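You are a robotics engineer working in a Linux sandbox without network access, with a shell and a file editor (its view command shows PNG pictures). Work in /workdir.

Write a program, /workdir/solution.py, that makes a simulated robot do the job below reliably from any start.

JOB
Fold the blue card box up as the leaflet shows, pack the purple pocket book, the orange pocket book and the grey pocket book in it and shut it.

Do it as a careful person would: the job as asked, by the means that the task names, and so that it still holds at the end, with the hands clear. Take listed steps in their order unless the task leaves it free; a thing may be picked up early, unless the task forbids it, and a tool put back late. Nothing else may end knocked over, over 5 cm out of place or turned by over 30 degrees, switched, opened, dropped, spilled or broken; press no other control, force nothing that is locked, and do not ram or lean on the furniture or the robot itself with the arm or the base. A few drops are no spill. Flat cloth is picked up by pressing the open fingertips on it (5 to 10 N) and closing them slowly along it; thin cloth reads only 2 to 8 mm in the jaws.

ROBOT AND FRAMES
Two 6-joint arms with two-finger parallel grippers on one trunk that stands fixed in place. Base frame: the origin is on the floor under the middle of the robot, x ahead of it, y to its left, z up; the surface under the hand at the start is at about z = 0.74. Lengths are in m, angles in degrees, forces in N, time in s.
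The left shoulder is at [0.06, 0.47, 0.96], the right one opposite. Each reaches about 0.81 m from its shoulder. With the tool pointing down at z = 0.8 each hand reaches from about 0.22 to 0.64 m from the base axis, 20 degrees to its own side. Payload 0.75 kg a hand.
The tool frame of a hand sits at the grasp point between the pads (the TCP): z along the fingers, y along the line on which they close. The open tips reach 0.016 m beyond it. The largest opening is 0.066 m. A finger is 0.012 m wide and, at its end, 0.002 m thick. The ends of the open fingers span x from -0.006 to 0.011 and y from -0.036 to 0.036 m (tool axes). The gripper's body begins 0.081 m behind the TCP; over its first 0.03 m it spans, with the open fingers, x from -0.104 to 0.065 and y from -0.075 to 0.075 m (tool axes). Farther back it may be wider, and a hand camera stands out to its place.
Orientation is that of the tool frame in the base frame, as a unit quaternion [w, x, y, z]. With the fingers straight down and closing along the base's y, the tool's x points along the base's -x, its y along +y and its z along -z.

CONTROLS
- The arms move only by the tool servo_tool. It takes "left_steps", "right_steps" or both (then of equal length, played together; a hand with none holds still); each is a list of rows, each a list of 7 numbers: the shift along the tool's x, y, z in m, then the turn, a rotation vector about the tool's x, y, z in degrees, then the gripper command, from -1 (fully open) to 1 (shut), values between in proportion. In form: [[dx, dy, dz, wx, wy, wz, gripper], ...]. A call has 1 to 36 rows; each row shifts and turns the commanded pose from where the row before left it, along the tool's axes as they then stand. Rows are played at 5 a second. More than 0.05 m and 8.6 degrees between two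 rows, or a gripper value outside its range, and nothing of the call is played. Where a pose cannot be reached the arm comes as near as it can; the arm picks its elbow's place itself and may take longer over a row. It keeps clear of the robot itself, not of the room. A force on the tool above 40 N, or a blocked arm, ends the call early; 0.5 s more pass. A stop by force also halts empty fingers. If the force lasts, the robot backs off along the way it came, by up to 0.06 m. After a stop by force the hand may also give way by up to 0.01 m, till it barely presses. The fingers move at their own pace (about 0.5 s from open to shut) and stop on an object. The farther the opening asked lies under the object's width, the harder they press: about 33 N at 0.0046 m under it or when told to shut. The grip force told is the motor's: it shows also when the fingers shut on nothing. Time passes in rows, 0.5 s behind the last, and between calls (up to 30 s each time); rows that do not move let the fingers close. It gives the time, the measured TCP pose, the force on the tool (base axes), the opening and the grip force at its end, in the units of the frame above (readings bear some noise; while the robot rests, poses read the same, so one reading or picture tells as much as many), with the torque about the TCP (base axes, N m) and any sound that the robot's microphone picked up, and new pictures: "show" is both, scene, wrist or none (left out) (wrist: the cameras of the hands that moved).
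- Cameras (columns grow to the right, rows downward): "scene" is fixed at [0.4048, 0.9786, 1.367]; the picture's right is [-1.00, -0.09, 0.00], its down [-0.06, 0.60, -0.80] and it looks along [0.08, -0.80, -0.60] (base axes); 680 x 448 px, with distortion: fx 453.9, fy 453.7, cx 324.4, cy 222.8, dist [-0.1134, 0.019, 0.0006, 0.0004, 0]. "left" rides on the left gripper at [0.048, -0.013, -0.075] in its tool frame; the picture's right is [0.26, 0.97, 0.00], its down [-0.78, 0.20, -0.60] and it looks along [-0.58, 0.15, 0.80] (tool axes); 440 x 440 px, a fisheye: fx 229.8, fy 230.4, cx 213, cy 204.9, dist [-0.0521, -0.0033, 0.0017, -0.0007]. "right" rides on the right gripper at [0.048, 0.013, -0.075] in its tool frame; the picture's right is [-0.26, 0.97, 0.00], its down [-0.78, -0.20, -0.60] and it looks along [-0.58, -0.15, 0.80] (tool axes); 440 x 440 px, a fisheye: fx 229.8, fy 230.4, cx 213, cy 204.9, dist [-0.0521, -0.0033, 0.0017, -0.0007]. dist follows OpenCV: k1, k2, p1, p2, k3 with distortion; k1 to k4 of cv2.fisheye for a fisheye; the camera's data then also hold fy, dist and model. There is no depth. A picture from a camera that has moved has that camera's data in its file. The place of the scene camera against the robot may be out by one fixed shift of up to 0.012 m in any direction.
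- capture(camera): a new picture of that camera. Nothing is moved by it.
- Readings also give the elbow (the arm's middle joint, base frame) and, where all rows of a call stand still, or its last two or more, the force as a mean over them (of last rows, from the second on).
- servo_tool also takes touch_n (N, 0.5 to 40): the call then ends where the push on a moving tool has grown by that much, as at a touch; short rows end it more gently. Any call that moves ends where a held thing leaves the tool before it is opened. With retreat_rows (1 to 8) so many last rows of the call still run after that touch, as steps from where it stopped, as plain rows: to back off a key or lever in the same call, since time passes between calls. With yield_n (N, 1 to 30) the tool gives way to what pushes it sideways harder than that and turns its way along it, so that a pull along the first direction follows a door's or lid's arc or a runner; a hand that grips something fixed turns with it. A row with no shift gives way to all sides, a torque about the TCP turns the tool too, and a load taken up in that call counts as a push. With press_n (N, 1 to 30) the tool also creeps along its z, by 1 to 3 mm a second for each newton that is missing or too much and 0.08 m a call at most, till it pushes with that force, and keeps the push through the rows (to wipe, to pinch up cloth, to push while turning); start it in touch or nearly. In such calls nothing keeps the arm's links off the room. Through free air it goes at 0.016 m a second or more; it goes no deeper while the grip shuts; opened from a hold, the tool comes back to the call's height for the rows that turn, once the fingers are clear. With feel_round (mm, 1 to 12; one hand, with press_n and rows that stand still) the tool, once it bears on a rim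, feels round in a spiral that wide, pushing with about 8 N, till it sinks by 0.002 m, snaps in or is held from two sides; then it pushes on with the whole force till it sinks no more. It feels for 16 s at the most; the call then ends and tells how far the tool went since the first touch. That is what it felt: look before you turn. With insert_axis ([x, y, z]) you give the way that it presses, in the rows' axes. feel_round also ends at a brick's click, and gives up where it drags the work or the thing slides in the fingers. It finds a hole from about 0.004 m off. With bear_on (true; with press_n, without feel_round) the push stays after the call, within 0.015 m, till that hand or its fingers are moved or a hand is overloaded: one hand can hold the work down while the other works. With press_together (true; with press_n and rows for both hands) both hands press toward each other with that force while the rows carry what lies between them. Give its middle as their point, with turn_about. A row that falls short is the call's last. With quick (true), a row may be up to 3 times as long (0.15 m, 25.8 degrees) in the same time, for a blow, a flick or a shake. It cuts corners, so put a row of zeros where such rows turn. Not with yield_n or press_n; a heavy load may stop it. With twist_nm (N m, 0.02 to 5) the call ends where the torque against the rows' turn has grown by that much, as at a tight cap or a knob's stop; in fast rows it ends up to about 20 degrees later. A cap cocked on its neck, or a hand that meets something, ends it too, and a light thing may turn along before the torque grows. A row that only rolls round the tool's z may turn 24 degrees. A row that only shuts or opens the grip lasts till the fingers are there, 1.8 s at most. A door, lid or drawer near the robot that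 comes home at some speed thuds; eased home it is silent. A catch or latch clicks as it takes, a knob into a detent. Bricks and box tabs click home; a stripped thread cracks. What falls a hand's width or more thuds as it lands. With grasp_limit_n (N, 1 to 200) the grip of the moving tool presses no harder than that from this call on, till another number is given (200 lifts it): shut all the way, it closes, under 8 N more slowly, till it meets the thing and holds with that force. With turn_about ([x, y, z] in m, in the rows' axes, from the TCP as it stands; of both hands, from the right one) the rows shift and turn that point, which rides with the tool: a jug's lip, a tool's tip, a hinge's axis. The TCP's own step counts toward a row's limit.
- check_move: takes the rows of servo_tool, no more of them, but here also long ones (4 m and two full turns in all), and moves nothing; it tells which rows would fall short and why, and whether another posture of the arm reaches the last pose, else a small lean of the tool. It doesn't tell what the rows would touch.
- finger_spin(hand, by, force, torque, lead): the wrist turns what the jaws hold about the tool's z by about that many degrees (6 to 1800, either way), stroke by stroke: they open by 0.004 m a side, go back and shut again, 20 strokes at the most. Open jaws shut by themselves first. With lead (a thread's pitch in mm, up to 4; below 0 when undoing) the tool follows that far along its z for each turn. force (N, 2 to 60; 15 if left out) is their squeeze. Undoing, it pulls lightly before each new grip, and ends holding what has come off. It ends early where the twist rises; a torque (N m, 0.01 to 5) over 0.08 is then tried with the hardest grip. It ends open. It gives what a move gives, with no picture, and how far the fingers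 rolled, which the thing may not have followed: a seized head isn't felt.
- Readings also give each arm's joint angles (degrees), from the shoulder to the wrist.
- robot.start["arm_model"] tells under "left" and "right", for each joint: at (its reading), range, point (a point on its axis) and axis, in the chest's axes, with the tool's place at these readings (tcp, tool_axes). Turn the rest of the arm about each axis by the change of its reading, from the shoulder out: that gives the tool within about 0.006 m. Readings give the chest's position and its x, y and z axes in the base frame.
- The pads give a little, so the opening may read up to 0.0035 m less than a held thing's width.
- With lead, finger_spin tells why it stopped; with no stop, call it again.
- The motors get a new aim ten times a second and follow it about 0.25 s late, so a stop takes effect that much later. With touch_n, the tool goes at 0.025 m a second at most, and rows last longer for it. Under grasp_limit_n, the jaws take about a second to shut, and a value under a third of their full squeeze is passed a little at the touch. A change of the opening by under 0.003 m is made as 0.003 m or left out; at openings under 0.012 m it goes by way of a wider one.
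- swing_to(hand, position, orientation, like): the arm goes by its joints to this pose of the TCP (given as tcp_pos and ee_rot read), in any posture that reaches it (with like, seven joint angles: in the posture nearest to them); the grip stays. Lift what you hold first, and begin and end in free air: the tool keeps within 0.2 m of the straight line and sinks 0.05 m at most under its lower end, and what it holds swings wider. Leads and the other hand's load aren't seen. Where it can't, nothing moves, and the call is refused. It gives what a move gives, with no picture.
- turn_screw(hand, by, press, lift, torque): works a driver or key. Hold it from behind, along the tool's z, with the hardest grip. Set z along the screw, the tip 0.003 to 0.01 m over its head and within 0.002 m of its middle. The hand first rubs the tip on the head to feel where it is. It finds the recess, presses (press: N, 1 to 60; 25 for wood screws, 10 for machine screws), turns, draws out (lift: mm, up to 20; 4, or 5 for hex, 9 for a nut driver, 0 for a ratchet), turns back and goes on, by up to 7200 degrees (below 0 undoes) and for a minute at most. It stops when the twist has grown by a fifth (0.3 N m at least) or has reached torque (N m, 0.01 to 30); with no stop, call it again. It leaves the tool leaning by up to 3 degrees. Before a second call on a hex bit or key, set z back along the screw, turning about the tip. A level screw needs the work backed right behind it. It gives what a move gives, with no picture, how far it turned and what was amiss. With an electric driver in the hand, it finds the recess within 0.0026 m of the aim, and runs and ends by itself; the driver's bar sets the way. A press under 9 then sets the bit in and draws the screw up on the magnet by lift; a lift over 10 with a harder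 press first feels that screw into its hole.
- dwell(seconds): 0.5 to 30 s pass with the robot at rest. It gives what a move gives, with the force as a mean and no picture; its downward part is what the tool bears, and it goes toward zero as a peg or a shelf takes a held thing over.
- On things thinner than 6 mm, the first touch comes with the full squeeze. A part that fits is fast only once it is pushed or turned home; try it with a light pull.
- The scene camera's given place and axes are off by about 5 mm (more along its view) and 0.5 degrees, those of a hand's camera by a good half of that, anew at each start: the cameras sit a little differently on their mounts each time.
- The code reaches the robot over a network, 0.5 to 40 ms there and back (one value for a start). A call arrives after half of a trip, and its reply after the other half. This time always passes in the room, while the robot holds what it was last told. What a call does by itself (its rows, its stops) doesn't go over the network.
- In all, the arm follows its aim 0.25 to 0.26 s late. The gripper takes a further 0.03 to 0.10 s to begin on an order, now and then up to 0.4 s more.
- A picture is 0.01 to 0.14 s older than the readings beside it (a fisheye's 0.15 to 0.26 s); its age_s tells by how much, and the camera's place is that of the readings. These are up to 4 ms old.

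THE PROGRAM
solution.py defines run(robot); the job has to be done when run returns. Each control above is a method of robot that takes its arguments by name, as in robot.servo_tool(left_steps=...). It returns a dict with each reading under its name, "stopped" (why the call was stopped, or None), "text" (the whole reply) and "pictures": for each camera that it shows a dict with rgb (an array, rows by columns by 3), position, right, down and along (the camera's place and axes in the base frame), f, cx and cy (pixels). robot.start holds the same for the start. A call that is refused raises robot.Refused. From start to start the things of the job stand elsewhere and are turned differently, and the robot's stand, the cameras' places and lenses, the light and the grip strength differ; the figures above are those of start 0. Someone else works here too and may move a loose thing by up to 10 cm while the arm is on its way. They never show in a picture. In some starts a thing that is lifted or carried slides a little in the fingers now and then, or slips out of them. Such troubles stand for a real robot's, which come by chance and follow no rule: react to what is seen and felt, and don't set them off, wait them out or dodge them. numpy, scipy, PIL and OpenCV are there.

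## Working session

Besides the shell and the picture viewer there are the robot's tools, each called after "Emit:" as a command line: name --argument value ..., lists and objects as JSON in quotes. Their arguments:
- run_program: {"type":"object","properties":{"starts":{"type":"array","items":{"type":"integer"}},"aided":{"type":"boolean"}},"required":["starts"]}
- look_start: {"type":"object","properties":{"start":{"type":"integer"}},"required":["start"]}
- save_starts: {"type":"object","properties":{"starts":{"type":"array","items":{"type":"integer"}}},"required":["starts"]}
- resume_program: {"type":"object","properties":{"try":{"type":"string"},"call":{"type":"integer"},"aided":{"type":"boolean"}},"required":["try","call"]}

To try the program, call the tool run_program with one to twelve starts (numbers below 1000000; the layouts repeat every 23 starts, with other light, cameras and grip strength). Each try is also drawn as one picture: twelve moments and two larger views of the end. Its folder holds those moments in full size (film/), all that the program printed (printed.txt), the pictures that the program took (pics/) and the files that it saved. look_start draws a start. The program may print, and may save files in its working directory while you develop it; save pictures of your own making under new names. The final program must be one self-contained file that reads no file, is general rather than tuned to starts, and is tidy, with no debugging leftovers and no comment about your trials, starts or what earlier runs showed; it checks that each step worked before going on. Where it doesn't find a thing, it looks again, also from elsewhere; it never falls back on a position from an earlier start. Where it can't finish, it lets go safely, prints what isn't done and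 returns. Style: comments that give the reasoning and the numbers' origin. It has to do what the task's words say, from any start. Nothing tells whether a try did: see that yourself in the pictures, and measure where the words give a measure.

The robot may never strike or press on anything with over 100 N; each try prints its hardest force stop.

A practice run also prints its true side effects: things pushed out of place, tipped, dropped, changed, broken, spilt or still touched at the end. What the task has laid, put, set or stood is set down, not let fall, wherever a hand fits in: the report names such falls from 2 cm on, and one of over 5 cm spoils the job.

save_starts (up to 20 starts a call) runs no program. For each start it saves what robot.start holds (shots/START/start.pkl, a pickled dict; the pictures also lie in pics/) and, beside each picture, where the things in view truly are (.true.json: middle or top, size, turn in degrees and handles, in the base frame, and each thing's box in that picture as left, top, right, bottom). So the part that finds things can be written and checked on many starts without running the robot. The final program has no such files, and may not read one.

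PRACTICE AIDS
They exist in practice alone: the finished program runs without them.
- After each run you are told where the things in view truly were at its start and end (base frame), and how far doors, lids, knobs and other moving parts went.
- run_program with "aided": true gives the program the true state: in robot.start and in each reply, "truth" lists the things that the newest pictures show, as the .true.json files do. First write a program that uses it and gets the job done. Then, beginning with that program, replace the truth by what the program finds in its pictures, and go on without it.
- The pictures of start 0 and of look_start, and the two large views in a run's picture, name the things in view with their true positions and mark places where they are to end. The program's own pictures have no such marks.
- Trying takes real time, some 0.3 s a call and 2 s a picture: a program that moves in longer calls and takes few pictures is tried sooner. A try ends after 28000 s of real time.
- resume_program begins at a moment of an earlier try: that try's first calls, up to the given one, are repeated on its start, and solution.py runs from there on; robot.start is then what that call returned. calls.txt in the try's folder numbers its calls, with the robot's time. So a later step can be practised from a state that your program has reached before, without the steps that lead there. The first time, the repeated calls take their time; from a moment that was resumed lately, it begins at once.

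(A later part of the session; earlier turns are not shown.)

View /workdir/v/a.png

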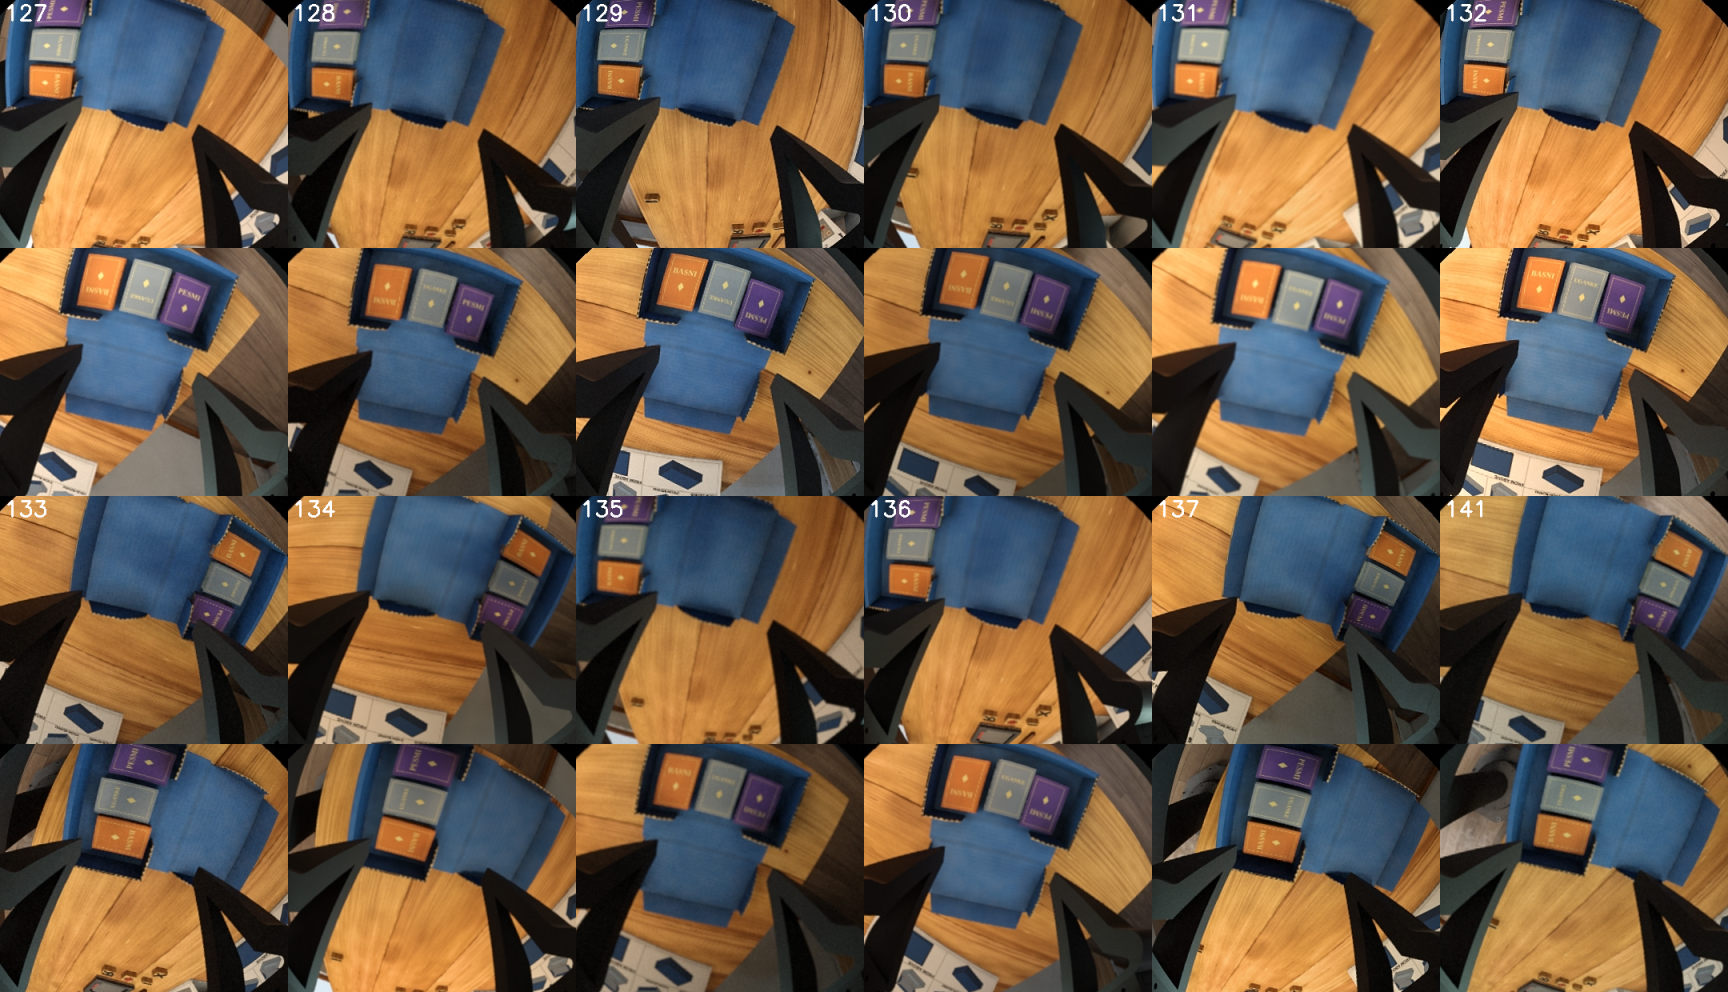

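```bash
cd /workdir; cmp solution.py v/final_d.py && echo same; grep -n -i -E "(#|\"\"\").*\b(trial|starts|earlier|runs?|tried|layout|debug|todo)\b" solution.py | cut -c1-170; grep -n "print(\|^import\|^from" solution.py
```

```text
same
194:# The gripper's body with its camera, the rail on which the fingers run, and the wrist, from the
565:        """The picture laid on the xy plane of a frame; rows run along y, columns along x."""
1941:            # A steeper wall with its top less bent has much the same outline, so only likely angles are tried.
16:import copy
17:import re
18:from collections import deque
19:from contextlib import suppress
20:from itertools import islice, product
22:import cv2
23:import numpy as np
24:from scipy.ndimage import map_coordinates
25:from scipy.spatial.distance import cdist
26:from scipy.spatial.transform import Rotation
2319:            print("Gave up: %s. Not done: %s." % (reason, ", ".join(what for what, _ in STEPS[n:])))
```

Emit:
run_program --starts '[138,139,140,142,143,144,145,146,147,148,149]'

```text
start 138: the program ran to its end; ended at 1812 s after 1044 calls; force stops 0; side effects: none; picture: runs/106_start138/film.png
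truly, at the start (base frame, m): blue card box middle [0.435, 0.379, 0.741], turned -69.0 degrees; purple pocket book middle [0.607, 0.123, 0.748], turned 177.0 degrees; blue card box inside top [0.437, 0.38, 0.743], turned -69.0 degrees; orange pocket book middle [0.441, 0.113, 0.748], turned -138.0 degrees; grey pocket book middle [0.369, -0.145, 0.748], turned 179.0 degrees; letter i block middle [0.288, -0.001, 0.752], turned -83.0 degrees; blue card box front wall middle [0.353, 0.348, 0.741], turned to -0.0 degrees (shut 90.0, open 0.0); blue card box wall top middle [0.327, 0.338, 0.741], turned to -0.0 degrees (shut 90.0, open 0.0); blue card box inner wall middle [0.302, 0.329, 0.741], turned to -0.0 degrees (shut 90.0, open 0.0); blue card box right front ear middle [0.398, 0.225, 0.741], turned to -0.0 degrees (shut 90.0, open 0.0); blue card box right side middle [0.482, 0.257, 0.741], turned to 0.0 degrees (shut 90.0, open 0.0); blue card box left front ear middle [0.304, 0.469, 0.741], turned to -0.0 degrees (shut 90.0, open 0.0); blue card box back wall middle [0.518, 0.411, 0.741], turned to -0.0 degrees (shut 90.0, open 0.0); blue card box left side middle [0.388, 0.502, 0.741], turned to 0.0 degrees (shut 90.0, open 0.0); blue card box right back ear middle [0.564, 0.289, 0.741], turned to 0.0 degrees (shut 90.0, open 0.0); blue card box left back ear middle [0.47, 0.533, 0.741], turned to 0.0 degrees (shut 90.0, open 0.0)
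truly, at the end (base frame, m): blue card box middle [0.344, 0.207, 0.741], turned -77.0 degrees; blue card box inside top [0.346, 0.207, 0.743], turned -77.0 degrees; blue card box left lid wing middle [0.325, 0.307, 0.769], turned to 91.7 degrees (shut 90.0, open 0.0); blue card box left side middle [0.319, 0.31, 0.766], turned to 90.3 degrees (shut 90.0, open 0.0); blue card box lid middle [0.351, 0.208, 0.787], turned to 94.7 degrees (shut 90.0, open 0.0); blue card box wall top middle [0.285, 0.193, 0.789], turned to 94.7 degrees (shut 90.0, open 0.0); blue card box lid flap middle [0.293, 0.195, 0.765], turned to 84.9 degrees (shut 90.0, open 0.0); blue card box inner wall middle [0.289, 0.193, 0.765], turned to 84.4 degrees (shut 90.0, open 0.0); blue card box front wall middle [0.282, 0.192, 0.766], turned to 89.4 degrees (shut 90.0, open 0.0); blue card box back wall middle [0.408, 0.222, 0.766], turned to 87.5 degrees (shut 90.0, open 0.0); iron type frame middle [0.574, -0.314, 0.75], turned -92.0 degrees
truly, parts that move: blue card box front wall turns from 90 (shut) to 0 (open) degrees: -0 at the start, -0.1 to 90.2 on the way, 89.4 at the end; blue card box wall top turns from 90 (shut) to 0 (open) degrees: -0 at the start, -0 to 145.6 on the way, 94.7 at the end; blue card box inner wall turns from 90 (shut) to 0 (open) degrees: -0 at the start, -1.1 to 109.6 on the way, 84.4 at the end; blue card box right front ear turns from 90 (shut) to 0 (open) degrees: -0 at the start, -72.6 to 150.7 on the way, 89.6 at the end; blue card box right side turns from 90 (shut) to 0 (open) degrees: 0 at the start, 0 to 159 on the way, 90 at the end; blue card box left front ear turns from 90 (shut) to 0 (open) degrees: -0 at the start, -69.1 to 151 on the way, 89.6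 at the end; blue card box back wall turns from 90 (shut) to 0 (open) degrees: -0 at the start, -0.5 to 90.5 on the way, 87.5 at the end; blue card box left side turns from 90 (shut) to 0 (open) degrees: 0 at the start, 0 to 157.9 on the way, 90.3 at the end

start 139: the program ran to its end; ended at 1136 s after 686 calls; force stops 0; side effects: none; picture: runs/106_start139/film.png
truly, at the start (base frame, m): blue card box middle [0.404, 0.332, 0.741], turned -99.0 degrees; purple pocket book middle [0.639, 0.091, 0.748], turned -102.0 degrees; blue card box inside top [0.406, 0.332, 0.743], turned -99.0 degrees; orange pocket book middle [0.553, -0.004, 0.748], turned 118.0 degrees; grey pocket book middle [0.328, -0.136, 0.748], turned 23.0 degrees; letter i block middle [0.315, -0.02, 0.752], turned -81.0 degrees; blue card box front wall middle [0.317, 0.346, 0.741], turned to -0.0 degrees (shut 90.0, open 0.0); blue card box right side middle [0.383, 0.203, 0.741], turned to 0.0 degrees (shut 90.0, open 0.0); blue card box back wall middle [0.491, 0.318, 0.741], turned to -0.0 degrees (shut 90.0, open 0.0); blue card box wall top middle [0.29, 0.351, 0.741], turned to -0.0 degrees (shut 90.0, open 0.0); blue card box right front ear middle [0.295, 0.218, 0.741], turned to -0.0 degrees (shut 90.0, open 0.0); blue card box right back ear middle [0.47, 0.19, 0.741], turned to 0.0 degrees (shut 90.0, open 0.0); blue card box inner wall middle [0.263, 0.355, 0.741], turned to -0.0 degrees (shut 90.0, open 0.0); letter r block middle [0.554, -0.172, 0.752], turned -89.0 degrees; blue card box left side middle [0.425, 0.461, 0.741], turned to 0.0 degrees (shut 90.0, open 0.0); blue card box lid middle [0.573, 0.305, 0.741], turned to -0.0 degrees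 (shut 90.0, open 0.0)
truly, at the end (base frame, m): blue card box middle [0.447, 0.23, 0.742], turned -130.0 degrees; purple pocket book middle [0.729, 0.03, 0.748], turned -65.0 degrees; blue card box inside top [0.449, 0.229, 0.743], turned -130.0 degrees; orange pocket book middle [0.566, -0.051, 0.748], turned 89.0 degrees; grey pocket book middle [0.328, -0.136, 0.748], turned 23.0 degrees; blue card box wall top middle [0.401, 0.27, 0.789], turned to 92.9 degrees (shut 90.0, open 0.0); blue card box front wall middle [0.398, 0.272, 0.766], turned to 89.4 degrees (shut 90.0, open 0.0); blue card box left side middle [0.516, 0.311, 0.766], turned to 90.9 degrees (shut 90.0, open 0.0); blue card box right side middle [0.379, 0.149, 0.766], turned to 91.6 degrees (shut 90.0, open 0.0); blue card box left back ear middle [0.546, 0.251, 0.765], turned to 87.9 degrees (shut 90.0, open 0.0)
truly, parts that move: blue card box front wall turns from 90 (shut) to 0 (open) degrees: -0 at the start, -0.1 to 90.3 on the way, 89.4 at the end; blue card box right side turns from 90 (shut) to 0 (open) degrees: 0 at the start, 0 to 158 on the way, 91.6 at the end; blue card box back wall turns from 90 (shut) to 0 (open) degrees: -0 at the start, -0.7 to 1.2 on the way, -0.1 at the end; blue card box wall top turns from 90 (shut) to 0 (open) degrees: -0 at the start, -0 to 136.3 on the way, 92.9 at the end; blue card box right front ear turns from 90 (shut) to 0 (open) degrees: -0 at the start, -68.9 to 151.7 on the way, 89.6 at the end; blue card box right back ear turns from 90 (shut) to 0 (open) degrees: 0 at the start, -68.9 to 151.2 on the way, 87.4 at the end; blue card box inner wall turns from 90 (shut) to 0 (open) degrees: -0 at the start, -1.1 to 109.4 on the way, 86.2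 at the end; blue card box left side turns from 90 (shut) to 0 (open) degrees: 0 at the start, 0 to 154.3 on the way, 90.9 at the end
Gave up: a book lies out of reach. Not done: pack the books, fold the lid's wings and flap, shut the lid.

start 140: the program ran to its end; ended at 1803 s after 1060 calls; force stops 0; side effects: none; picture: runs/106_start140/film.png
truly, at the start (base frame, m): blue card box middle [0.442, 0.254, 0.741], turned -82.0 degrees; purple pocket book middle [0.52, 0.003, 0.748], turned 72.0 degrees; blue card box inside top [0.443, 0.254, 0.743], turned -82.0 degrees; orange pocket book middle [0.408, -0.166, 0.748], turned 148.0 degrees; grey pocket book middle [0.356, 0.0, 0.748], turned -76.0 degrees; letter i block middle [0.285, -0.087, 0.752], turned -82.0 degrees; blue card box left front ear middle [0.335, 0.371, 0.741], turned to -0.0 degrees (shut 90.0, open 0.0); blue card box front wall middle [0.354, 0.242, 0.741], turned to -0.0 degrees (shut 90.0, open 0.0); blue card box left side middle [0.424, 0.384, 0.741], turned to 0.0 degrees (shut 90.0, open 0.0); blue card box wall top middle [0.327, 0.238, 0.741], turned to -0.0 degrees (shut 90.0, open 0.0); blue card box right front ear middle [0.371, 0.113, 0.741], turned to -0.0 degrees (shut 90.0, open 0.0); blue card box inner wall middle [0.301, 0.234, 0.741], turned to -0.0 degrees (shut 90.0, open 0.0); blue card box left back ear middle [0.51, 0.396, 0.741], turned to 0.0 degrees (shut 90.0, open 0.0); blue card box back wall middle [0.529, 0.267, 0.741], turned to -0.0 degrees (shut 90.0, open 0.0); blue card box right side middle [0.46, 0.125, 0.741], turned to 0.0 degrees (shut 90.0, open 0.0); letter r block middle [0.523, -0.239, 0.752], turned -90.0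 degrees
truly, at the end (base frame, m): blue card box inside top [0.338, 0.196, 0.743], turned -72.0 degrees; blue card box left lid wing middle [0.309, 0.295, 0.77], turned to 88.1 degrees (shut 90.0, open 0.0); blue card box left side middle [0.303, 0.297, 0.766], turned to 90.3 degrees (shut 90.0, open 0.0); blue card box lid middle [0.343, 0.198, 0.788], turned to 93.8 degrees (shut 90.0, open 0.0); blue card box wall top middle [0.278, 0.177, 0.789], turned to 92.7 degrees (shut 90.0, open 0.0); blue card box back wall middle [0.398, 0.216, 0.766], turned to 87.4 degrees (shut 90.0, open 0.0); blue card box lid flap middle [0.286, 0.179, 0.767], turned to 85.9 degrees (shut 90.0, open 0.0); blue card box inner wall middle [0.282, 0.178, 0.766], turned to 86.5 degrees (shut 90.0, open 0.0); blue card box front wall middle [0.275, 0.176, 0.766], turned to 89.4 degrees (shut 90.0, open 0.0); iron type frame middle [0.582, -0.39, 0.75], turned -91.0 degrees; letter r block middle [0.523, -0.239, 0.752], turned -90.0 degrees
truly, parts that move: blue card box left front ear turns from 90 (shut) to 0 (open) degrees: -0 at the start, -65.8 to 148.6 on the way, 89.6 at the end; blue card box front wall turns from 90 (shut) to 0 (open) degrees: -0 at the start, -1.3 to 90.5 on the way, 89.4 at the end; blue card box left side turns from 90 (shut) to 0 (open) degrees: 0 at the start, 0 to 156.9 on the way, 90.3 at the end; blue card box wall top turns from 90 (shut) to 0 (open) degrees: -0 at the start, -0 to 130.7 on the way, 92.7 at the end; blue card box right front ear turns from 90 (shut) to 0 (open) degrees: -0 at the start, -71.5 to 149.2 on the way, 89.6 at the end; blue card box inner wall turns from 90 (shut) to 0 (open) degrees: -0 at the start, -0.1 to 109.8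 on the way, 86.5 at the end; blue card box left back ear turns from 90 (shut) to 0 (open) degrees: 0 at the start, -65.8 to 149.1 on the way, 89.4 at the end; blue card box back wall turns from 90 (shut) to 0 (open) degrees: -0 at the start, -0.7 to 90.5 on the way, 87.4 at the end

start 142: the program ran to its end; ended at 1680 s after 950 calls; force stops 0; side effects: none; picture: runs/106_start142/film.png
truly, at the start (base frame, m): blue card box middle [0.367, 0.157, 0.741], turned -74.0 degrees; purple pocket book middle [0.413, -0.101, 0.748], turned 72.0 degrees; blue card box inside top [0.369, 0.157, 0.743], turned -74.0 degrees; orange pocket book middle [0.335, -0.221, 0.748], turned 152.0 degrees; grey pocket book middle [0.337, -0.456, 0.748], turned 105.0 degrees; letter i block middle [0.245, -0.217, 0.752], turned -88.0 degrees; blue card box right front ear middle [0.318, 0.006, 0.741], turned to -0.0 degrees (shut 90.0, open 0.0); blue card box right side middle [0.404, 0.031, 0.741], turned to 0.0 degrees (shut 90.0, open 0.0); blue card box front wall middle [0.283, 0.132, 0.741], turned to -0.0 degrees (shut 90.0, open 0.0); blue card box wall top middle [0.256, 0.124, 0.741], turned to -0.0 degrees (shut 90.0, open 0.0); blue card box inner wall middle [0.231, 0.117, 0.741], turned to -0.0 degrees (shut 90.0, open 0.0); blue card box right back ear middle [0.488, 0.056, 0.741], turned to 0.0 degrees (shut 90.0, open 0.0); blue card box back wall middle [0.452, 0.182, 0.741], turned to -0.0 degrees (shut 90.0, open 0.0); letter r block middle [0.466, -0.393, 0.752], turned -95.0 degrees; blue card box left front ear middle [0.244, 0.257, 0.741], turned to -0.0 degrees (shut 90.0, open 0.0); blue card box left side middle [0.33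, 0.282, 0.741], turned to 0.0 degrees (shut 90.0, open 0.0)
truly, at the end (base frame, m): blue card box inside top [0.341, 0.209, 0.743], turned -77.0 degrees; blue card box left lid wing middle [0.32, 0.309, 0.771], turned to 88.3 degrees (shut 90.0, open 0.0); blue card box left side middle [0.315, 0.312, 0.766], turned to 90.7 degrees (shut 90.0, open 0.0); letter r block middle [0.466, -0.393, 0.752], turned -95.0 degrees; blue card box lid middle [0.346, 0.21, 0.788], turned to 93.7 degrees (shut 90.0, open 0.0); blue card box wall top middle [0.28, 0.195, 0.789], turned to 94.8 degrees (shut 90.0, open 0.0); iron type frame middle [0.509, -0.549, 0.75], turned -97.0 degrees; letter i block middle [0.245, -0.217, 0.752], turned -88.0 degrees; blue card box back wall middle [0.402, 0.223, 0.766], turned to 87.4 degrees (shut 90.0, open 0.0); blue card box inner wall middle [0.283, 0.196, 0.765], turned to 84.3 degrees (shut 90.0, open 0.0); blue card box front wall middle [0.276, 0.194, 0.766], turned to 89.4 degrees (shut 90.0, open 0.0); star block middle [0.536, -0.401, 0.752], turned -94.0 degrees; letter i block middle [0.605, -0.409, 0.752], turned -95.0 degrees
truly, parts that move: blue card box right front ear turns from 90 (shut) to 0 (open) degrees: -0 at the start, -40.9 to 151.9 on the way, 89.6 at the end; blue card box right side turns from 90 (shut) to 0 (open) degrees: 0 at the start, 0 to 152 on the way, 89.8 at the end; blue card box front wall turns from 90 (shut) to 0 (open) degrees: -0 at the start, -0.1 to 90.5 on the way, 89.4 at the end; blue card box wall top turns from 90 (shut) to 0 (open) degrees: -0 at the start, -0 to 137.8 on the way, 94.8 at the end; blue card box inner wall turns from 90 (shut) to 0 (open) degrees: -0 at the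 start, -1.1 to 109.6 on the way, 84.3 at the end; blue card box right back ear turns from 90 (shut) to 0 (open) degrees: 0 at the start, -41.3 to 151.5 on the way, 89.4 at the end; blue card box back wall turns from 90 (shut) to 0 (open) degrees: -0 at the start, -0.6 to 90.5 on the way, 87.4 at the end; blue card box left front ear turns from 90 (shut) to 0 (open) degrees: -0 at the start, -60.9 to 151.3 on the way, 89.6 at the end

start 143: the program ran to its end; ended at 2300 s after 1349 calls; force stops 0; side effects: none; picture: runs/106_start143/film.png
truly, at the start (base frame, m): blue card box middle [0.381, 0.413, 0.741], turned -109.0 degrees; purple pocket book middle [0.481, 0.163, 0.748], turned -104.0 degrees; blue card box inside top [0.383, 0.413, 0.743], turned -109.0 degrees; orange pocket book middle [0.403, 0.042, 0.748], turned 153.0 degrees; grey pocket book middle [0.42, -0.129, 0.748], turned 119.0 degrees; letter i block middle [0.304, -0.028, 0.752], turned -76.0 degrees; blue card box back wall middle [0.464, 0.385, 0.741], turned to -0.0 degrees (shut 90.0, open 0.0); blue card box lid middle [0.543, 0.358, 0.741], turned to -0.0 degrees (shut 90.0, open 0.0); blue card box right back ear middle [0.421, 0.262, 0.741], turned to 0.0 degrees (shut 90.0, open 0.0); blue card box left back ear middle [0.506, 0.508, 0.741], turned to 0.0 degrees (shut 90.0, open 0.0); blue card box right side middle [0.338, 0.29, 0.741], turned to 0.0 degrees (shut 90.0, open 0.0); blue card box front wall middle [0.298, 0.442, 0.741], turned to -0.0 degrees (shut 90.0, open 0.0); blue card box left side middle [0.424, 0.537, 0.741], turned to 0.0 degrees (shut 90.0, open 0.0); blue card box right lid wing middle [0.507, 0.244, 0.741], turned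 to 0.0 degrees (shut 90.0, open 0.0); blue card box left lid wing middle [0.585, 0.47, 0.741], turned to 0.0 degrees (shut 90.0, open 0.0); blue card box wall top middle [0.272, 0.451, 0.741], turned to -0.0 degrees (shut 90.0, open 0.0)
truly, at the end (base frame, m): blue card box inside top [0.323, 0.182, 0.743], turned -67.0 degrees; blue card box left lid wing middle [0.286, 0.278, 0.772], turned to 87.9 degrees (shut 90.0, open 0.0); blue card box left side middle [0.28, 0.28, 0.766], turned to 90.1 degrees (shut 90.0, open 0.0); blue card box lid middle [0.328, 0.184, 0.789], turned to 92.7 degrees (shut 90.0, open 0.0); blue card box back wall middle [0.382, 0.207, 0.766], turned to 87.4 degrees (shut 90.0, open 0.0); blue card box wall top middle [0.265, 0.158, 0.789], turned to 94.9 degrees (shut 90.0, open 0.0); blue card box lid flap middle [0.273, 0.161, 0.77], turned to 86.8 degrees (shut 90.0, open 0.0); blue card box inner wall middle [0.269, 0.159, 0.765], turned to 84.2 degrees (shut 90.0, open 0.0); blue card box front wall middle [0.262, 0.157, 0.766], turned to 89.4 degrees (shut 90.0, open 0.0)
truly, parts that move: blue card box back wall turns from 90 (shut) to 0 (open) degrees: -0 at the start, -0.7 to 90.5 on the way, 87.4 at the end; blue card box lid turns from 90 (shut) to 0 (open) degrees: -0 at the start, -0.1 to 92.7 on the way, 92.7 at the end; blue card box right back ear turns from 90 (shut) to 0 (open) degrees: 0 at the start, -58.8 to 151.2 on the way, 89.5 at the end; blue card box left back ear turns from 90 (shut) to 0 (open) degrees: 0 at the start, -69.9 to 150.6 on the way, 89.4 at the end; blue card box right side turns from 90 (shut) to 0 (open) degrees: 0 at the start, 0 to 155 on the way, 90.8 at the end; blue card box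 front wall turns from 90 (shut) to 0 (open) degrees: -0 at the start, -0.1 to 90.4 on the way, 89.4 at the end; blue card box left side turns from 90 (shut) to 0 (open) degrees: 0 at the start, 0 to 158.2 on the way, 90.1 at the end; blue card box right lid wing turns from 90 (shut) to 0 (open) degrees: 0 at the start, 0 to 152 on the way, 88.5 at the end

start 144: the program ran to its end; ended at 2095 s after 1302 calls; force stops 1, the hardest at 40 N; side effects: none; picture: runs/106_start144/film.png
truly, at the start (base frame, m): blue card box middle [0.373, 0.402, 0.741], turned -73.0 degrees; purple pocket book middle [0.421, 0.092, 0.748], turned -57.0 degrees; blue card box inside top [0.375, 0.402, 0.743], turned -73.0 degrees; orange pocket book middle [0.274, 0.116, 0.748], turned 25.0 degrees; grey pocket book middle [0.387, -0.136, 0.748], turned 162.0 degrees; letter i block middle [0.277, -0.029, 0.752], turned -76.0 degrees; blue card box front wall middle [0.289, 0.376, 0.741], turned to -0.0 degrees (shut 90.0, open 0.0); blue card box wall top middle [0.263, 0.368, 0.741], turned to -0.0 degrees (shut 90.0, open 0.0); blue card box inner wall middle [0.237, 0.36, 0.741], turned to -0.0 degrees (shut 90.0, open 0.0); blue card box right front ear middle [0.326, 0.25, 0.741], turned to -0.0 degrees (shut 90.0, open 0.0); blue card box right side middle [0.412, 0.277, 0.741], turned to 0.0 degrees (shut 90.0, open 0.0); blue card box left front ear middle [0.249, 0.5, 0.741], turned to -0.0 degrees (shut 90.0, open 0.0); blue card box back wall middle [0.458, 0.428, 0.741], turned to -0.0 degrees (shut 90.0, open 0.0); blue card box left side middle [0.335, 0.527, 0.741], turned to 0.0 degrees (shut 90.0, open 0.0); blue card box right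 back ear middle [0.495, 0.303, 0.741], turned to 0.0 degrees (shut 90.0, open 0.0); blue card box left back ear middle [0.419, 0.552, 0.741], turned to 0.0 degrees (shut 90.0, open 0.0)
truly, at the end (base frame, m): blue card box inside top [0.334, 0.256, 0.743], turned -77.0 degrees; blue card box left lid wing middle [0.314, 0.356, 0.769], turned to 91.3 degrees (shut 90.0, open 0.0); blue card box left side middle [0.308, 0.359, 0.766], turned to 90.6 degrees (shut 90.0, open 0.0); blue card box lid middle [0.34, 0.258, 0.787], turned to 95.2 degrees (shut 90.0, open 0.0); blue card box wall top middle [0.273, 0.242, 0.789], turned to 94.9 degrees (shut 90.0, open 0.0); blue card box inner wall middle [0.277, 0.243, 0.765], turned to 84.2 degrees (shut 90.0, open 0.0); blue card box lid flap middle [0.282, 0.244, 0.764], turned to 84.4 degrees (shut 90.0, open 0.0); blue card box front wall middle [0.27, 0.241, 0.766], turned to 89.4 degrees (shut 90.0, open 0.0); blue card box back wall middle [0.396, 0.271, 0.766], turned to 87.6 degrees (shut 90.0, open 0.0); blue card box right side middle [0.358, 0.153, 0.766], turned to 91.0 degrees (shut 90.0, open 0.0)
truly, parts that move: blue card box front wall turns from 90 (shut) to 0 (open) degrees: -0 at the start, -0.1 to 89.9 on the way, 89.4 at the end; blue card box wall top turns from 90 (shut) to 0 (open) degrees: -0 at the start, -0 to 144.6 on the way, 94.9 at the end; blue card box inner wall turns from 90 (shut) to 0 (open) degrees: -0 at the start, -1.3 to 109.6 on the way, 84.2 at the end; blue card box right front ear turns from 90 (shut) to 0 (open) degrees: -0 at the start, -64.4 to 152 on the way, 89.6 at the end; blue card box right side turns from 90 (shut) to 0 (open) degrees: 0 at the start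, 0 to 156.5 on the way, 91 at the end; blue card box left front ear turns from 90 (shut) to 0 (open) degrees: -0 at the start, -72.7 to 151.6 on the way, 89.6 at the end; blue card box back wall turns from 90 (shut) to 0 (open) degrees: -0 at the start, -0.7 to 90.5 on the way, 87.6 at the end; blue card box left side turns from 90 (shut) to 0 (open) degrees: 0 at the start, 0 to 159 on the way, 90.6 at the end

start 145: the program ran to its end; ended at 1977 s after 1171 calls; force stops 0; side effects: none; picture: runs/106_start145/film.png
truly, at the start (base frame, m): blue card box middle [0.369, 0.185, 0.741], turned -92.0 degrees; purple pocket book middle [0.474, -0.189, 0.748], turned 77.0 degrees; blue card box inside top [0.37, 0.185, 0.743], turned -92.0 degrees; orange pocket book middle [0.512, -0.097, 0.748], turned -109.0 degrees; grey pocket book middle [0.293, -0.083, 0.748], turned -123.0 degrees; blue card box back wall middle [0.457, 0.182, 0.741], turned to -0.0 degrees (shut 90.0, open 0.0); blue card box front wall middle [0.28, 0.188, 0.741], turned to -0.0 degrees (shut 90.0, open 0.0); blue card box right side middle [0.365, 0.055, 0.741], turned to 0.0 degrees (shut 90.0, open 0.0); blue card box right back ear middle [0.452, 0.052, 0.741], turned to 0.0 degrees (shut 90.0, open 0.0); blue card box wall top middle [0.253, 0.189, 0.741], turned to -0.0 degrees (shut 90.0, open 0.0); letter i block middle [0.269, -0.209, 0.752], turned -84.0 degrees; blue card box right front ear middle [0.275, 0.058, 0.741], turned to -0.0 degrees (shut 90.0, open 0.0); blue card box left side middle [0.373, 0.316, 0.741], turned to 0.0 degrees (shut 90.0, open 0.0); blue card box lid middle [0.54, 0.18, 0.741], turned to -0.0 degrees (shut 90.0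, open 0.0); blue card box inner wall middle [0.226, 0.19, 0.741], turned to -0.0 degrees (shut 90.0, open 0.0); blue card box left back ear middle [0.461, 0.313, 0.741], turned to 0.0 degrees (shut 90.0, open 0.0)
truly, at the end (base frame, m): blue card box inside top [0.354, 0.233, 0.743], turned -80.0 degrees; blue card box left lid wing middle [0.339, 0.333, 0.771], turned to 91.7 degrees (shut 90.0, open 0.0); blue card box left side middle [0.334, 0.337, 0.766], turned to 90.9 degrees (shut 90.0, open 0.0); blue card box wall top middle [0.293, 0.222, 0.789], turned to 94.9 degrees (shut 90.0, open 0.0); blue card box lid middle [0.36, 0.234, 0.788], turned to 93.5 degrees (shut 90.0, open 0.0); blue card box lid flap middle [0.301, 0.223, 0.768], turned to 86.1 degrees (shut 90.0, open 0.0); blue card box inner wall middle [0.296, 0.222, 0.765], turned to 84.3 degrees (shut 90.0, open 0.0); blue card box front wall middle [0.289, 0.221, 0.766], turned to 89.4 degrees (shut 90.0, open 0.0); letter r block middle [0.502, -0.369, 0.752], turned -91.0 degrees; blue card box back wall middle [0.417, 0.244, 0.766], turned to 87.4 degrees (shut 90.0, open 0.0); letter i block middle [0.269, -0.209, 0.752], turned -84.0 degrees; iron type frame middle [0.556, -0.521, 0.75], turned -93.0 degrees; star block middle [0.572, -0.372, 0.752], turned -90.0 degrees; blue card box right side middle [0.372, 0.128, 0.766], turned to 91.3 degrees (shut 90.0, open 0.0)
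truly, parts that move: blue card box back wall turns from 90 (shut) to 0 (open) degrees: -0 at the start, -0.6 to 90.5 on the way, 87.4 at the end; blue card box front wall turns from 90 (shut) to 0 (open) degrees: -0 at the start, -0.1 to 89.9 on the way, 89.4 at the end; blue card box right side turns from 90 (shut) to 0 (open) degrees: 0 at the start, 0 to 158.9 on the way, 91.3 at the end; blue card box right back ear turns from 90 (shut) to 0 (open) degrees: 0 at the start, -72.1 to 150.2 on the way, 89.5 at the end; blue card box wall top turns from 90 (shut) to 0 (open) degrees: -0 at the start, -0 to 139.5 on the way, 94.9 at the end; blue card box right front ear turns from 90 (shut) to 0 (open) degrees: -0 at the start, -72.1 to 151.9 on the way, 89.6 at the end; blue card box left side turns from 90 (shut) to 0 (open) degrees: 0 at the start, 0 to 158.7 on the way, 90.9 at the end; blue card box lid turns from 90 (shut) to 0 (open) degrees: -0 at the start, -0.1 to 93.5 on the way, 93.5 at the end

start 146: the program ran to its end; ended at 2242 s after 1326 calls; force stops 0; side effects: none; picture: runs/106_start146/film.png
truly, at the start (base frame, m): blue card box middle [0.47, 0.047, 0.741], turned 66.0 degrees; purple pocket book middle [0.59, -0.184, 0.748], turned 111.0 degrees; blue card box inside top [0.469, 0.047, 0.743], turned 66.0 degrees; orange pocket book middle [0.402, -0.191, 0.748], turned 105.0 degrees; grey pocket book middle [0.325, -0.317, 0.748], turned 49.0 degrees; blue card box lid middle [0.314, 0.117, 0.741], turned to -0.0 degrees (shut 90.0, open 0.0); blue card box back wall middle [0.39, 0.083, 0.741], turned to -0.0 degrees (shut 90.0, open 0.0); blue card box lid flap middle [0.242, 0.149, 0.741], turned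 to 0.0 degrees (shut 90.0, open 0.0); blue card box left lid wing middle [0.262, 0.009, 0.741], turned to 0.0 degrees (shut 90.0, open 0.0); blue card box right lid wing middle [0.36, 0.227, 0.741], turned to 0.0 degrees (shut 90.0, open 0.0); blue card box left back ear middle [0.337, -0.036, 0.741], turned to 0.0 degrees (shut 90.0, open 0.0); blue card box right back ear middle [0.443, 0.202, 0.741], turned to 0.0 degrees (shut 90.0, open 0.0); blue card box left side middle [0.417, -0.073, 0.741], turned to 0.0 degrees (shut 90.0, open 0.0); blue card box right side middle [0.524, 0.166, 0.741], turned to 0.0 degrees (shut 90.0, open 0.0); letter i block middle [0.28, -0.232, 0.752], turned -81.0 degrees; blue card box front wall middle [0.551, 0.011, 0.741], turned to -0.0 degrees (shut 90.0, open 0.0)
truly, at the end (base frame, m): blue card box inside top [0.325, 0.143, 0.743], turned -64.0 degrees; blue card box left lid wing middle [0.283, 0.236, 0.768], turned to 88.7 degrees (shut 90.0, open 0.0); blue card box left side middle [0.277, 0.238, 0.766], turned to 89.9 degrees (shut 90.0, open 0.0); letter i block middle [0.28, -0.232, 0.752], turned -81.0 degrees; letter r block middle [0.52, -0.383, 0.752], turned -89.0 degrees; blue card box lid middle [0.33, 0.145, 0.786], turned to 95.6 degrees (shut 90.0, open 0.0); blue card box back wall middle [0.382, 0.17, 0.766], turned to 87.6 degrees (shut 90.0, open 0.0); iron type frame middle [0.579, -0.533, 0.75], turned -90.0 degrees; blue card box wall top middle [0.268, 0.115, 0.789], turned to 94.2 degrees (shut 90.0, open 0.0); star block middle [0.59, -0.383, 0.752], turned -88.0 degrees; blue card box lid flap middle [0.276, 0.119, 0.763], turned to 84.0 degrees (shut 90.0, open 0.0); blue card box inner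 wall middle [0.272, 0.117, 0.765], turned to 85.0 degrees (shut 90.0, open 0.0); blue card box front wall middle [0.265, 0.114, 0.766], turned to 89.4 degrees (shut 90.0, open 0.0)
truly, parts that move: blue card box lid turns from 90 (shut) to 0 (open) degrees: -0 at the start, -0.1 to 95.6 on the way, 95.6 at the end; blue card box back wall turns from 90 (shut) to 0 (open) degrees: -0 at the start, -0.9 to 90.5 on the way, 87.6 at the end; blue card box lid flap turns from 90 (shut) to 0 (open) degrees: 0 at the start, 0 to 126.6 on the way, 84 at the end; blue card box left lid wing turns from 90 (shut) to 0 (open) degrees: 0 at the start, 0 to 152.7 on the way, 88.7 at the end; blue card box right lid wing turns from 90 (shut) to 0 (open) degrees: 0 at the start, 0 to 157.7 on the way, 92.1 at the end; blue card box left back ear turns from 90 (shut) to 0 (open) degrees: 0 at the start, -69.6 to 149.9 on the way, 89.4 at the end; blue card box right back ear turns from 90 (shut) to 0 (open) degrees: 0 at the start, -62.5 to 149.3 on the way, 89.4 at the end; blue card box left side turns from 90 (shut) to 0 (open) degrees: 0 at the start, 0 to 158.3 on the way, 89.9 at the end

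start 147: the program ran to its end; ended at 1909 s after 1113 calls; force stops 0; side effects: none; picture: runs/106_start147/film.png
truly, at the start (base frame, m): blue card box middle [0.41, 0.228, 0.741], turned -70.0 degrees; purple pocket book middle [0.328, -0.074, 0.748], turned -123.0 degrees; blue card box inside top [0.412, 0.229, 0.743], turned -70.0 degrees; orange pocket book middle [0.619, -0.175, 0.748], turned -118.0 degrees; grey pocket book middle [0.451, -0.253, 0.748], turned -32.0 degrees; letter i block middle [0.293, -0.22, 0.752], turned -76.0 degrees; blue card box wall top middle [0.302, 0.189, 0.741], turned to -0.0 degrees (shut 90.0, open 0.0); blue card box front wall middle [0.327, 0.198, 0.741], turned to -0.0 degrees (shut 90.0, open 0.0); blue card box inner wall middle [0.276, 0.179, 0.741], turned to -0.0 degrees (shut 90.0, open 0.0); blue card box right front ear middle [0.37, 0.075, 0.741], turned to -0.0 degrees (shut 90.0, open 0.0); blue card box right side middle [0.455, 0.105, 0.741], turned to 0.0 degrees (shut 90.0, open 0.0); blue card box left front ear middle [0.281, 0.32, 0.741], turned to -0.0 degrees (shut 90.0, open 0.0); blue card box back wall middle [0.493, 0.258, 0.741], turned to -0.0 degrees (shut 90.0, open 0.0); blue card box left side middle [0.366, 0.351, 0.741], turned to 0.0 degrees (shut 90.0, open 0.0); blue card box right back ear middle [0.537, 0.135, 0.741], turned to 0.0 degrees (shut 90.0, open 0.0); blue card box left back ear middle [0.448, 0.381, 0.741], turned to 0.0 degrees (shut 90.0, open 0.0)
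truly, at the end (base frame, m): blue card box middle [0.341, 0.217, 0.741], turned -76.0 degrees; blue card box inside top [0.343, 0.217, 0.743], turned -76.0 degrees; blue card box left lid wing middle [0.322, 0.316, 0.77], turned to 92.2 degrees (shut 90.0, open 0.0); blue card box left side middle [0.316, 0.32, 0.766], turned to 89.9 degrees (shut 90.0, open 0.0); blue card box lid middle [0.348, 0.218, 0.788], turned to 94.0 degrees (shut 90.0, open 0.0); blue card box wall top middle [0.282, 0.202, 0.789], turned to 94.4 degrees (shut 90.0, open 0.0); letter i block middle [0.293, -0.22, 0.752], turned -76.0 degrees; blue card box lid flap middle [0.29, 0.204, 0.767], turned to 85.7 degrees (shut 90.0, open 0.0); blue card box inner wall middle [0.286, 0.203, 0.765], turned to 84.7 degrees (shut 90.0, open 0.0); blue card box back wall middle [0.405, 0.232, 0.766], turned to 87.5 degrees (shut 90.0, open 0.0); blue card box front wall middle [0.279, 0.202, 0.766], turned to 89.4 degrees (shut 90.0, open 0.0); letter r block middle [0.546, -0.347, 0.752], turned -84.0 degrees; iron type frame middle [0.62, -0.491, 0.75], turned -85.0 degrees
truly, parts that move: blue card box wall top turns from 90 (shut) to 0 (open) degrees: -0 at the start, -0 to 135.7 on the way, 94.4 at the end; blue card box front wall turns from 90 (shut) to 0 (open) degrees: -0 at the start, -0.1 to 90.5 on the way, 89.4 at the end; blue card box inner wall turns from 90 (shut) to 0 (open) degrees: -0 at the start, -1.4 to 108.6 on the way, 84.7 at the end; blue card box right front ear turns from 90 (shut) to 0 (open) degrees: -0 at the start, -36.4 to 152 on the way, 89.6 at the end; blue card box right side turns from 90 (shut) to 0 (open) degrees: 0 at the start, 0 to 150.7 on the way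, 89.8 at the end; blue card box left front ear turns from 90 (shut) to 0 (open) degrees: -0 at the start, -65.6 to 150.1 on the way, 89.6 at the end; blue card box back wall turns from 90 (shut) to 0 (open) degrees: -0 at the start, -0.6 to 90.5 on the way, 87.5 at the end; blue card box left side turns from 90 (shut) to 0 (open) degrees: 0 at the start, 0 to 156.8 on the way, 89.9 at the end

start 148: the program ran to its end; ended at 2220 s after 1309 calls; force stops 0; side effects: none; picture: runs/106_start148/film.png
truly, at the start (base frame, m): blue card box middle [0.531, 0.305, 0.741], turned 73.0 degrees; purple pocket book middle [0.433, -0.047, 0.748], turned 16.0 degrees; blue card box inside top [0.529, 0.306, 0.743], turned 73.0 degrees; orange pocket book middle [0.427, -0.205, 0.748], turned 86.0 degrees; grey pocket book middle [0.473, 0.087, 0.748], turned 65.0 degrees; letter i block middle [0.305, -0.087, 0.752], turned -81.0 degrees; blue card box lid middle [0.367, 0.356, 0.741], turned to -0.0 degrees (shut 90.0, open 0.0); blue card box back wall middle [0.446, 0.331, 0.741], turned to -0.0 degrees (shut 90.0, open 0.0); blue card box lid flap middle [0.292, 0.379, 0.741], turned to 0.0 degrees (shut 90.0, open 0.0); blue card box left lid wing middle [0.329, 0.242, 0.741], turned to 0.0 degrees (shut 90.0, open 0.0); blue card box right lid wing middle [0.4, 0.471, 0.741], turned to 0.0 degrees (shut 90.0, open 0.0); blue card box left back ear middle [0.408, 0.207, 0.741], turned to 0.0 degrees (shut 90.0, open 0.0); blue card box right back ear middle [0.485, 0.456, 0.741], turned to 0.0 degrees (shut 90.0, open 0.0); blue card box left side middle [0.492, 0.181, 0.741], turned to 0.0 degrees (shut 90.0, open 0.0); blue card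 box right side middle [0.569, 0.43, 0.741], turned to 0.0 degrees (shut 90.0, open 0.0); blue card box front wall middle [0.615, 0.279, 0.741], turned to -0.0 degrees (shut 90.0, open 0.0)
truly, at the end (base frame, m): blue card box inside top [0.338, 0.227, 0.743], turned -73.0 degrees; blue card box left lid wing middle [0.312, 0.326, 0.769], turned to 90.7 degrees (shut 90.0, open 0.0); blue card box left side middle [0.306, 0.329, 0.766], turned to 90.9 degrees (shut 90.0, open 0.0); blue card box lid middle [0.343, 0.229, 0.786], turned to 95.4 degrees (shut 90.0, open 0.0); blue card box wall top middle [0.278, 0.21, 0.789], turned to 94.7 degrees (shut 90.0, open 0.0); blue card box back wall middle [0.398, 0.246, 0.766], turned to 87.6 degrees (shut 90.0, open 0.0); blue card box inner wall middle [0.281, 0.211, 0.765], turned to 84.7 degrees (shut 90.0, open 0.0); blue card box lid flap middle [0.285, 0.212, 0.764], turned to 83.9 degrees (shut 90.0, open 0.0); blue card box front wall middle [0.274, 0.209, 0.766], turned to 89.4 degrees (shut 90.0, open 0.0); iron type frame middle [0.604, -0.388, 0.75], turned -90.0 degrees; blue card box right side middle [0.366, 0.125, 0.766], turned to 90.1 degrees (shut 90.0, open 0.0); letter r block middle [0.545, -0.238, 0.752], turned -89.0 degrees
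truly, parts that move: blue card box lid turns from 90 (shut) to 0 (open) degrees: -0 at the start, -0.2 to 95.4 on the way, 95.4 at the end; blue card box back wall turns from 90 (shut) to 0 (open) degrees: -0 at the start, -0.6 to 90.5 on the way, 87.6 at the end; blue card box lid flap turns from 90 (shut) to 0 (open) degrees: 0 at the start, 0 to 115.1 on the way, 83.9 at the end; blue card box left lid wing turns from 90 (shut) to 0 (open) degrees: 0 at the start, 0 to 156.4 on the way, 90.7 at the end; blue card box right lid wing turns from 90 (shut) to 0 (open) degrees: 0 at the start, 0 to 155.3 on the way, 90.7 at the end; blue card box left back ear turns from 90 (shut) to 0 (open) degrees: 0 at the start, -70.6 to 151.5 on the way, 89.5 at the end; blue card box right back ear turns from 90 (shut) to 0 (open) degrees: 0 at the start, -68.4 to 152.1 on the way, 89.4 at the end; blue card box left side turns from 90 (shut) to 0 (open) degrees: 0 at the start, 0 to 158.6 on the way, 90.9 at the end

start 149: the program ran to its end; ended at 2115 s after 1251 calls; force stops 0; side effects: none; picture: runs/106_start149/film.png
truly, at the start (base frame, m): blue card box middle [0.353, 0.349, 0.741], turned -107.0 degrees; purple pocket book middle [0.349, 0.001, 0.748], turned -69.0 degrees; blue card box inside top [0.355, 0.348, 0.743], turned -107.0 degrees; orange pocket book middle [0.529, 0.073, 0.748], turned -164.0 degrees; grey pocket book middle [0.424, -0.194, 0.748], turned -90.0 degrees; letter i block middle [0.295, -0.07, 0.752], turned -75.0 degrees; blue card box back wall middle [0.438, 0.323, 0.741], turned to -0.0 degrees (shut 90.0, open 0.0); blue card box lid middle [0.517, 0.3, 0.741], turned to -0.0 degrees (shut 90.0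, open 0.0); blue card box front wall middle [0.269, 0.374, 0.741], turned to -0.0 degrees (shut 90.0, open 0.0); blue card box left back ear middle [0.475, 0.449, 0.741], turned to 0.0 degrees (shut 90.0, open 0.0); blue card box left side middle [0.391, 0.474, 0.741], turned to 0.0 degrees (shut 90.0, open 0.0); blue card box right back ear middle [0.4, 0.199, 0.741], turned to 0.0 degrees (shut 90.0, open 0.0); blue card box right side middle [0.316, 0.223, 0.741], turned to 0.0 degrees (shut 90.0, open 0.0); blue card box wall top middle [0.242, 0.382, 0.741], turned to -0.0 degrees (shut 90.0, open 0.0); blue card box left lid wing middle [0.554, 0.414, 0.741], turned to 0.0 degrees (shut 90.0, open 0.0); blue card box right lid wing middle [0.486, 0.184, 0.741], turned to 0.0 degrees (shut 90.0, open 0.0)
truly, at the end (base frame, m): blue card box inside top [0.313, 0.127, 0.743], turned -65.0 degrees; blue card box left lid wing middle [0.273, 0.219, 0.771], turned to 93.8 degrees (shut 90.0, open 0.0); blue card box left side middle [0.267, 0.222, 0.766], turned to 90.5 degrees (shut 90.0, open 0.0); blue card box lid middle [0.318, 0.129, 0.788], turned to 93.6 degrees (shut 90.0, open 0.0); blue card box back wall middle [0.371, 0.153, 0.766], turned to 87.4 degrees (shut 90.0, open 0.0); blue card box wall top middle [0.256, 0.1, 0.789], turned to 94.3 degrees (shut 90.0, open 0.0)
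truly, parts that move: blue card box back wall turns from 90 (shut) to 0 (open) degrees: -0 at the start, -0.6 to 90.5 on the way, 87.4 at the end; blue card box lid turns from 90 (shut) to 0 (open) degrees: -0 at the start, -0.1 to 93.6 on the way, 93.6 at the end; blue card box front wall turns from 90 (shut) to 0 (open) degrees: -0 at the start, -0.1 to 90.5 on the way, 89.4 at the end; blue card box left back ear turns from 90 (shut) to 0 (open) degrees: 0 at the start, -65.9 to 151.7 on the way, 89.4 at the end; blue card box left side turns from 90 (shut) to 0 (open) degrees: 0 at the start, 0 to 157 on the way, 90.5 at the end; blue card box right back ear turns from 90 (shut) to 0 (open) degrees: 0 at the start, -73.4 to 150.9 on the way, 89.4 at the end; blue card box right side turns from 90 (shut) to 0 (open) degrees: 0 at the start, 0 to 159.4 on the way, 90 at the end; blue card box wall top turns from 90 (shut) to 0 (open) degrees: -0 at the start, -0 to 137.6 on the way, 94.3 at the end
```

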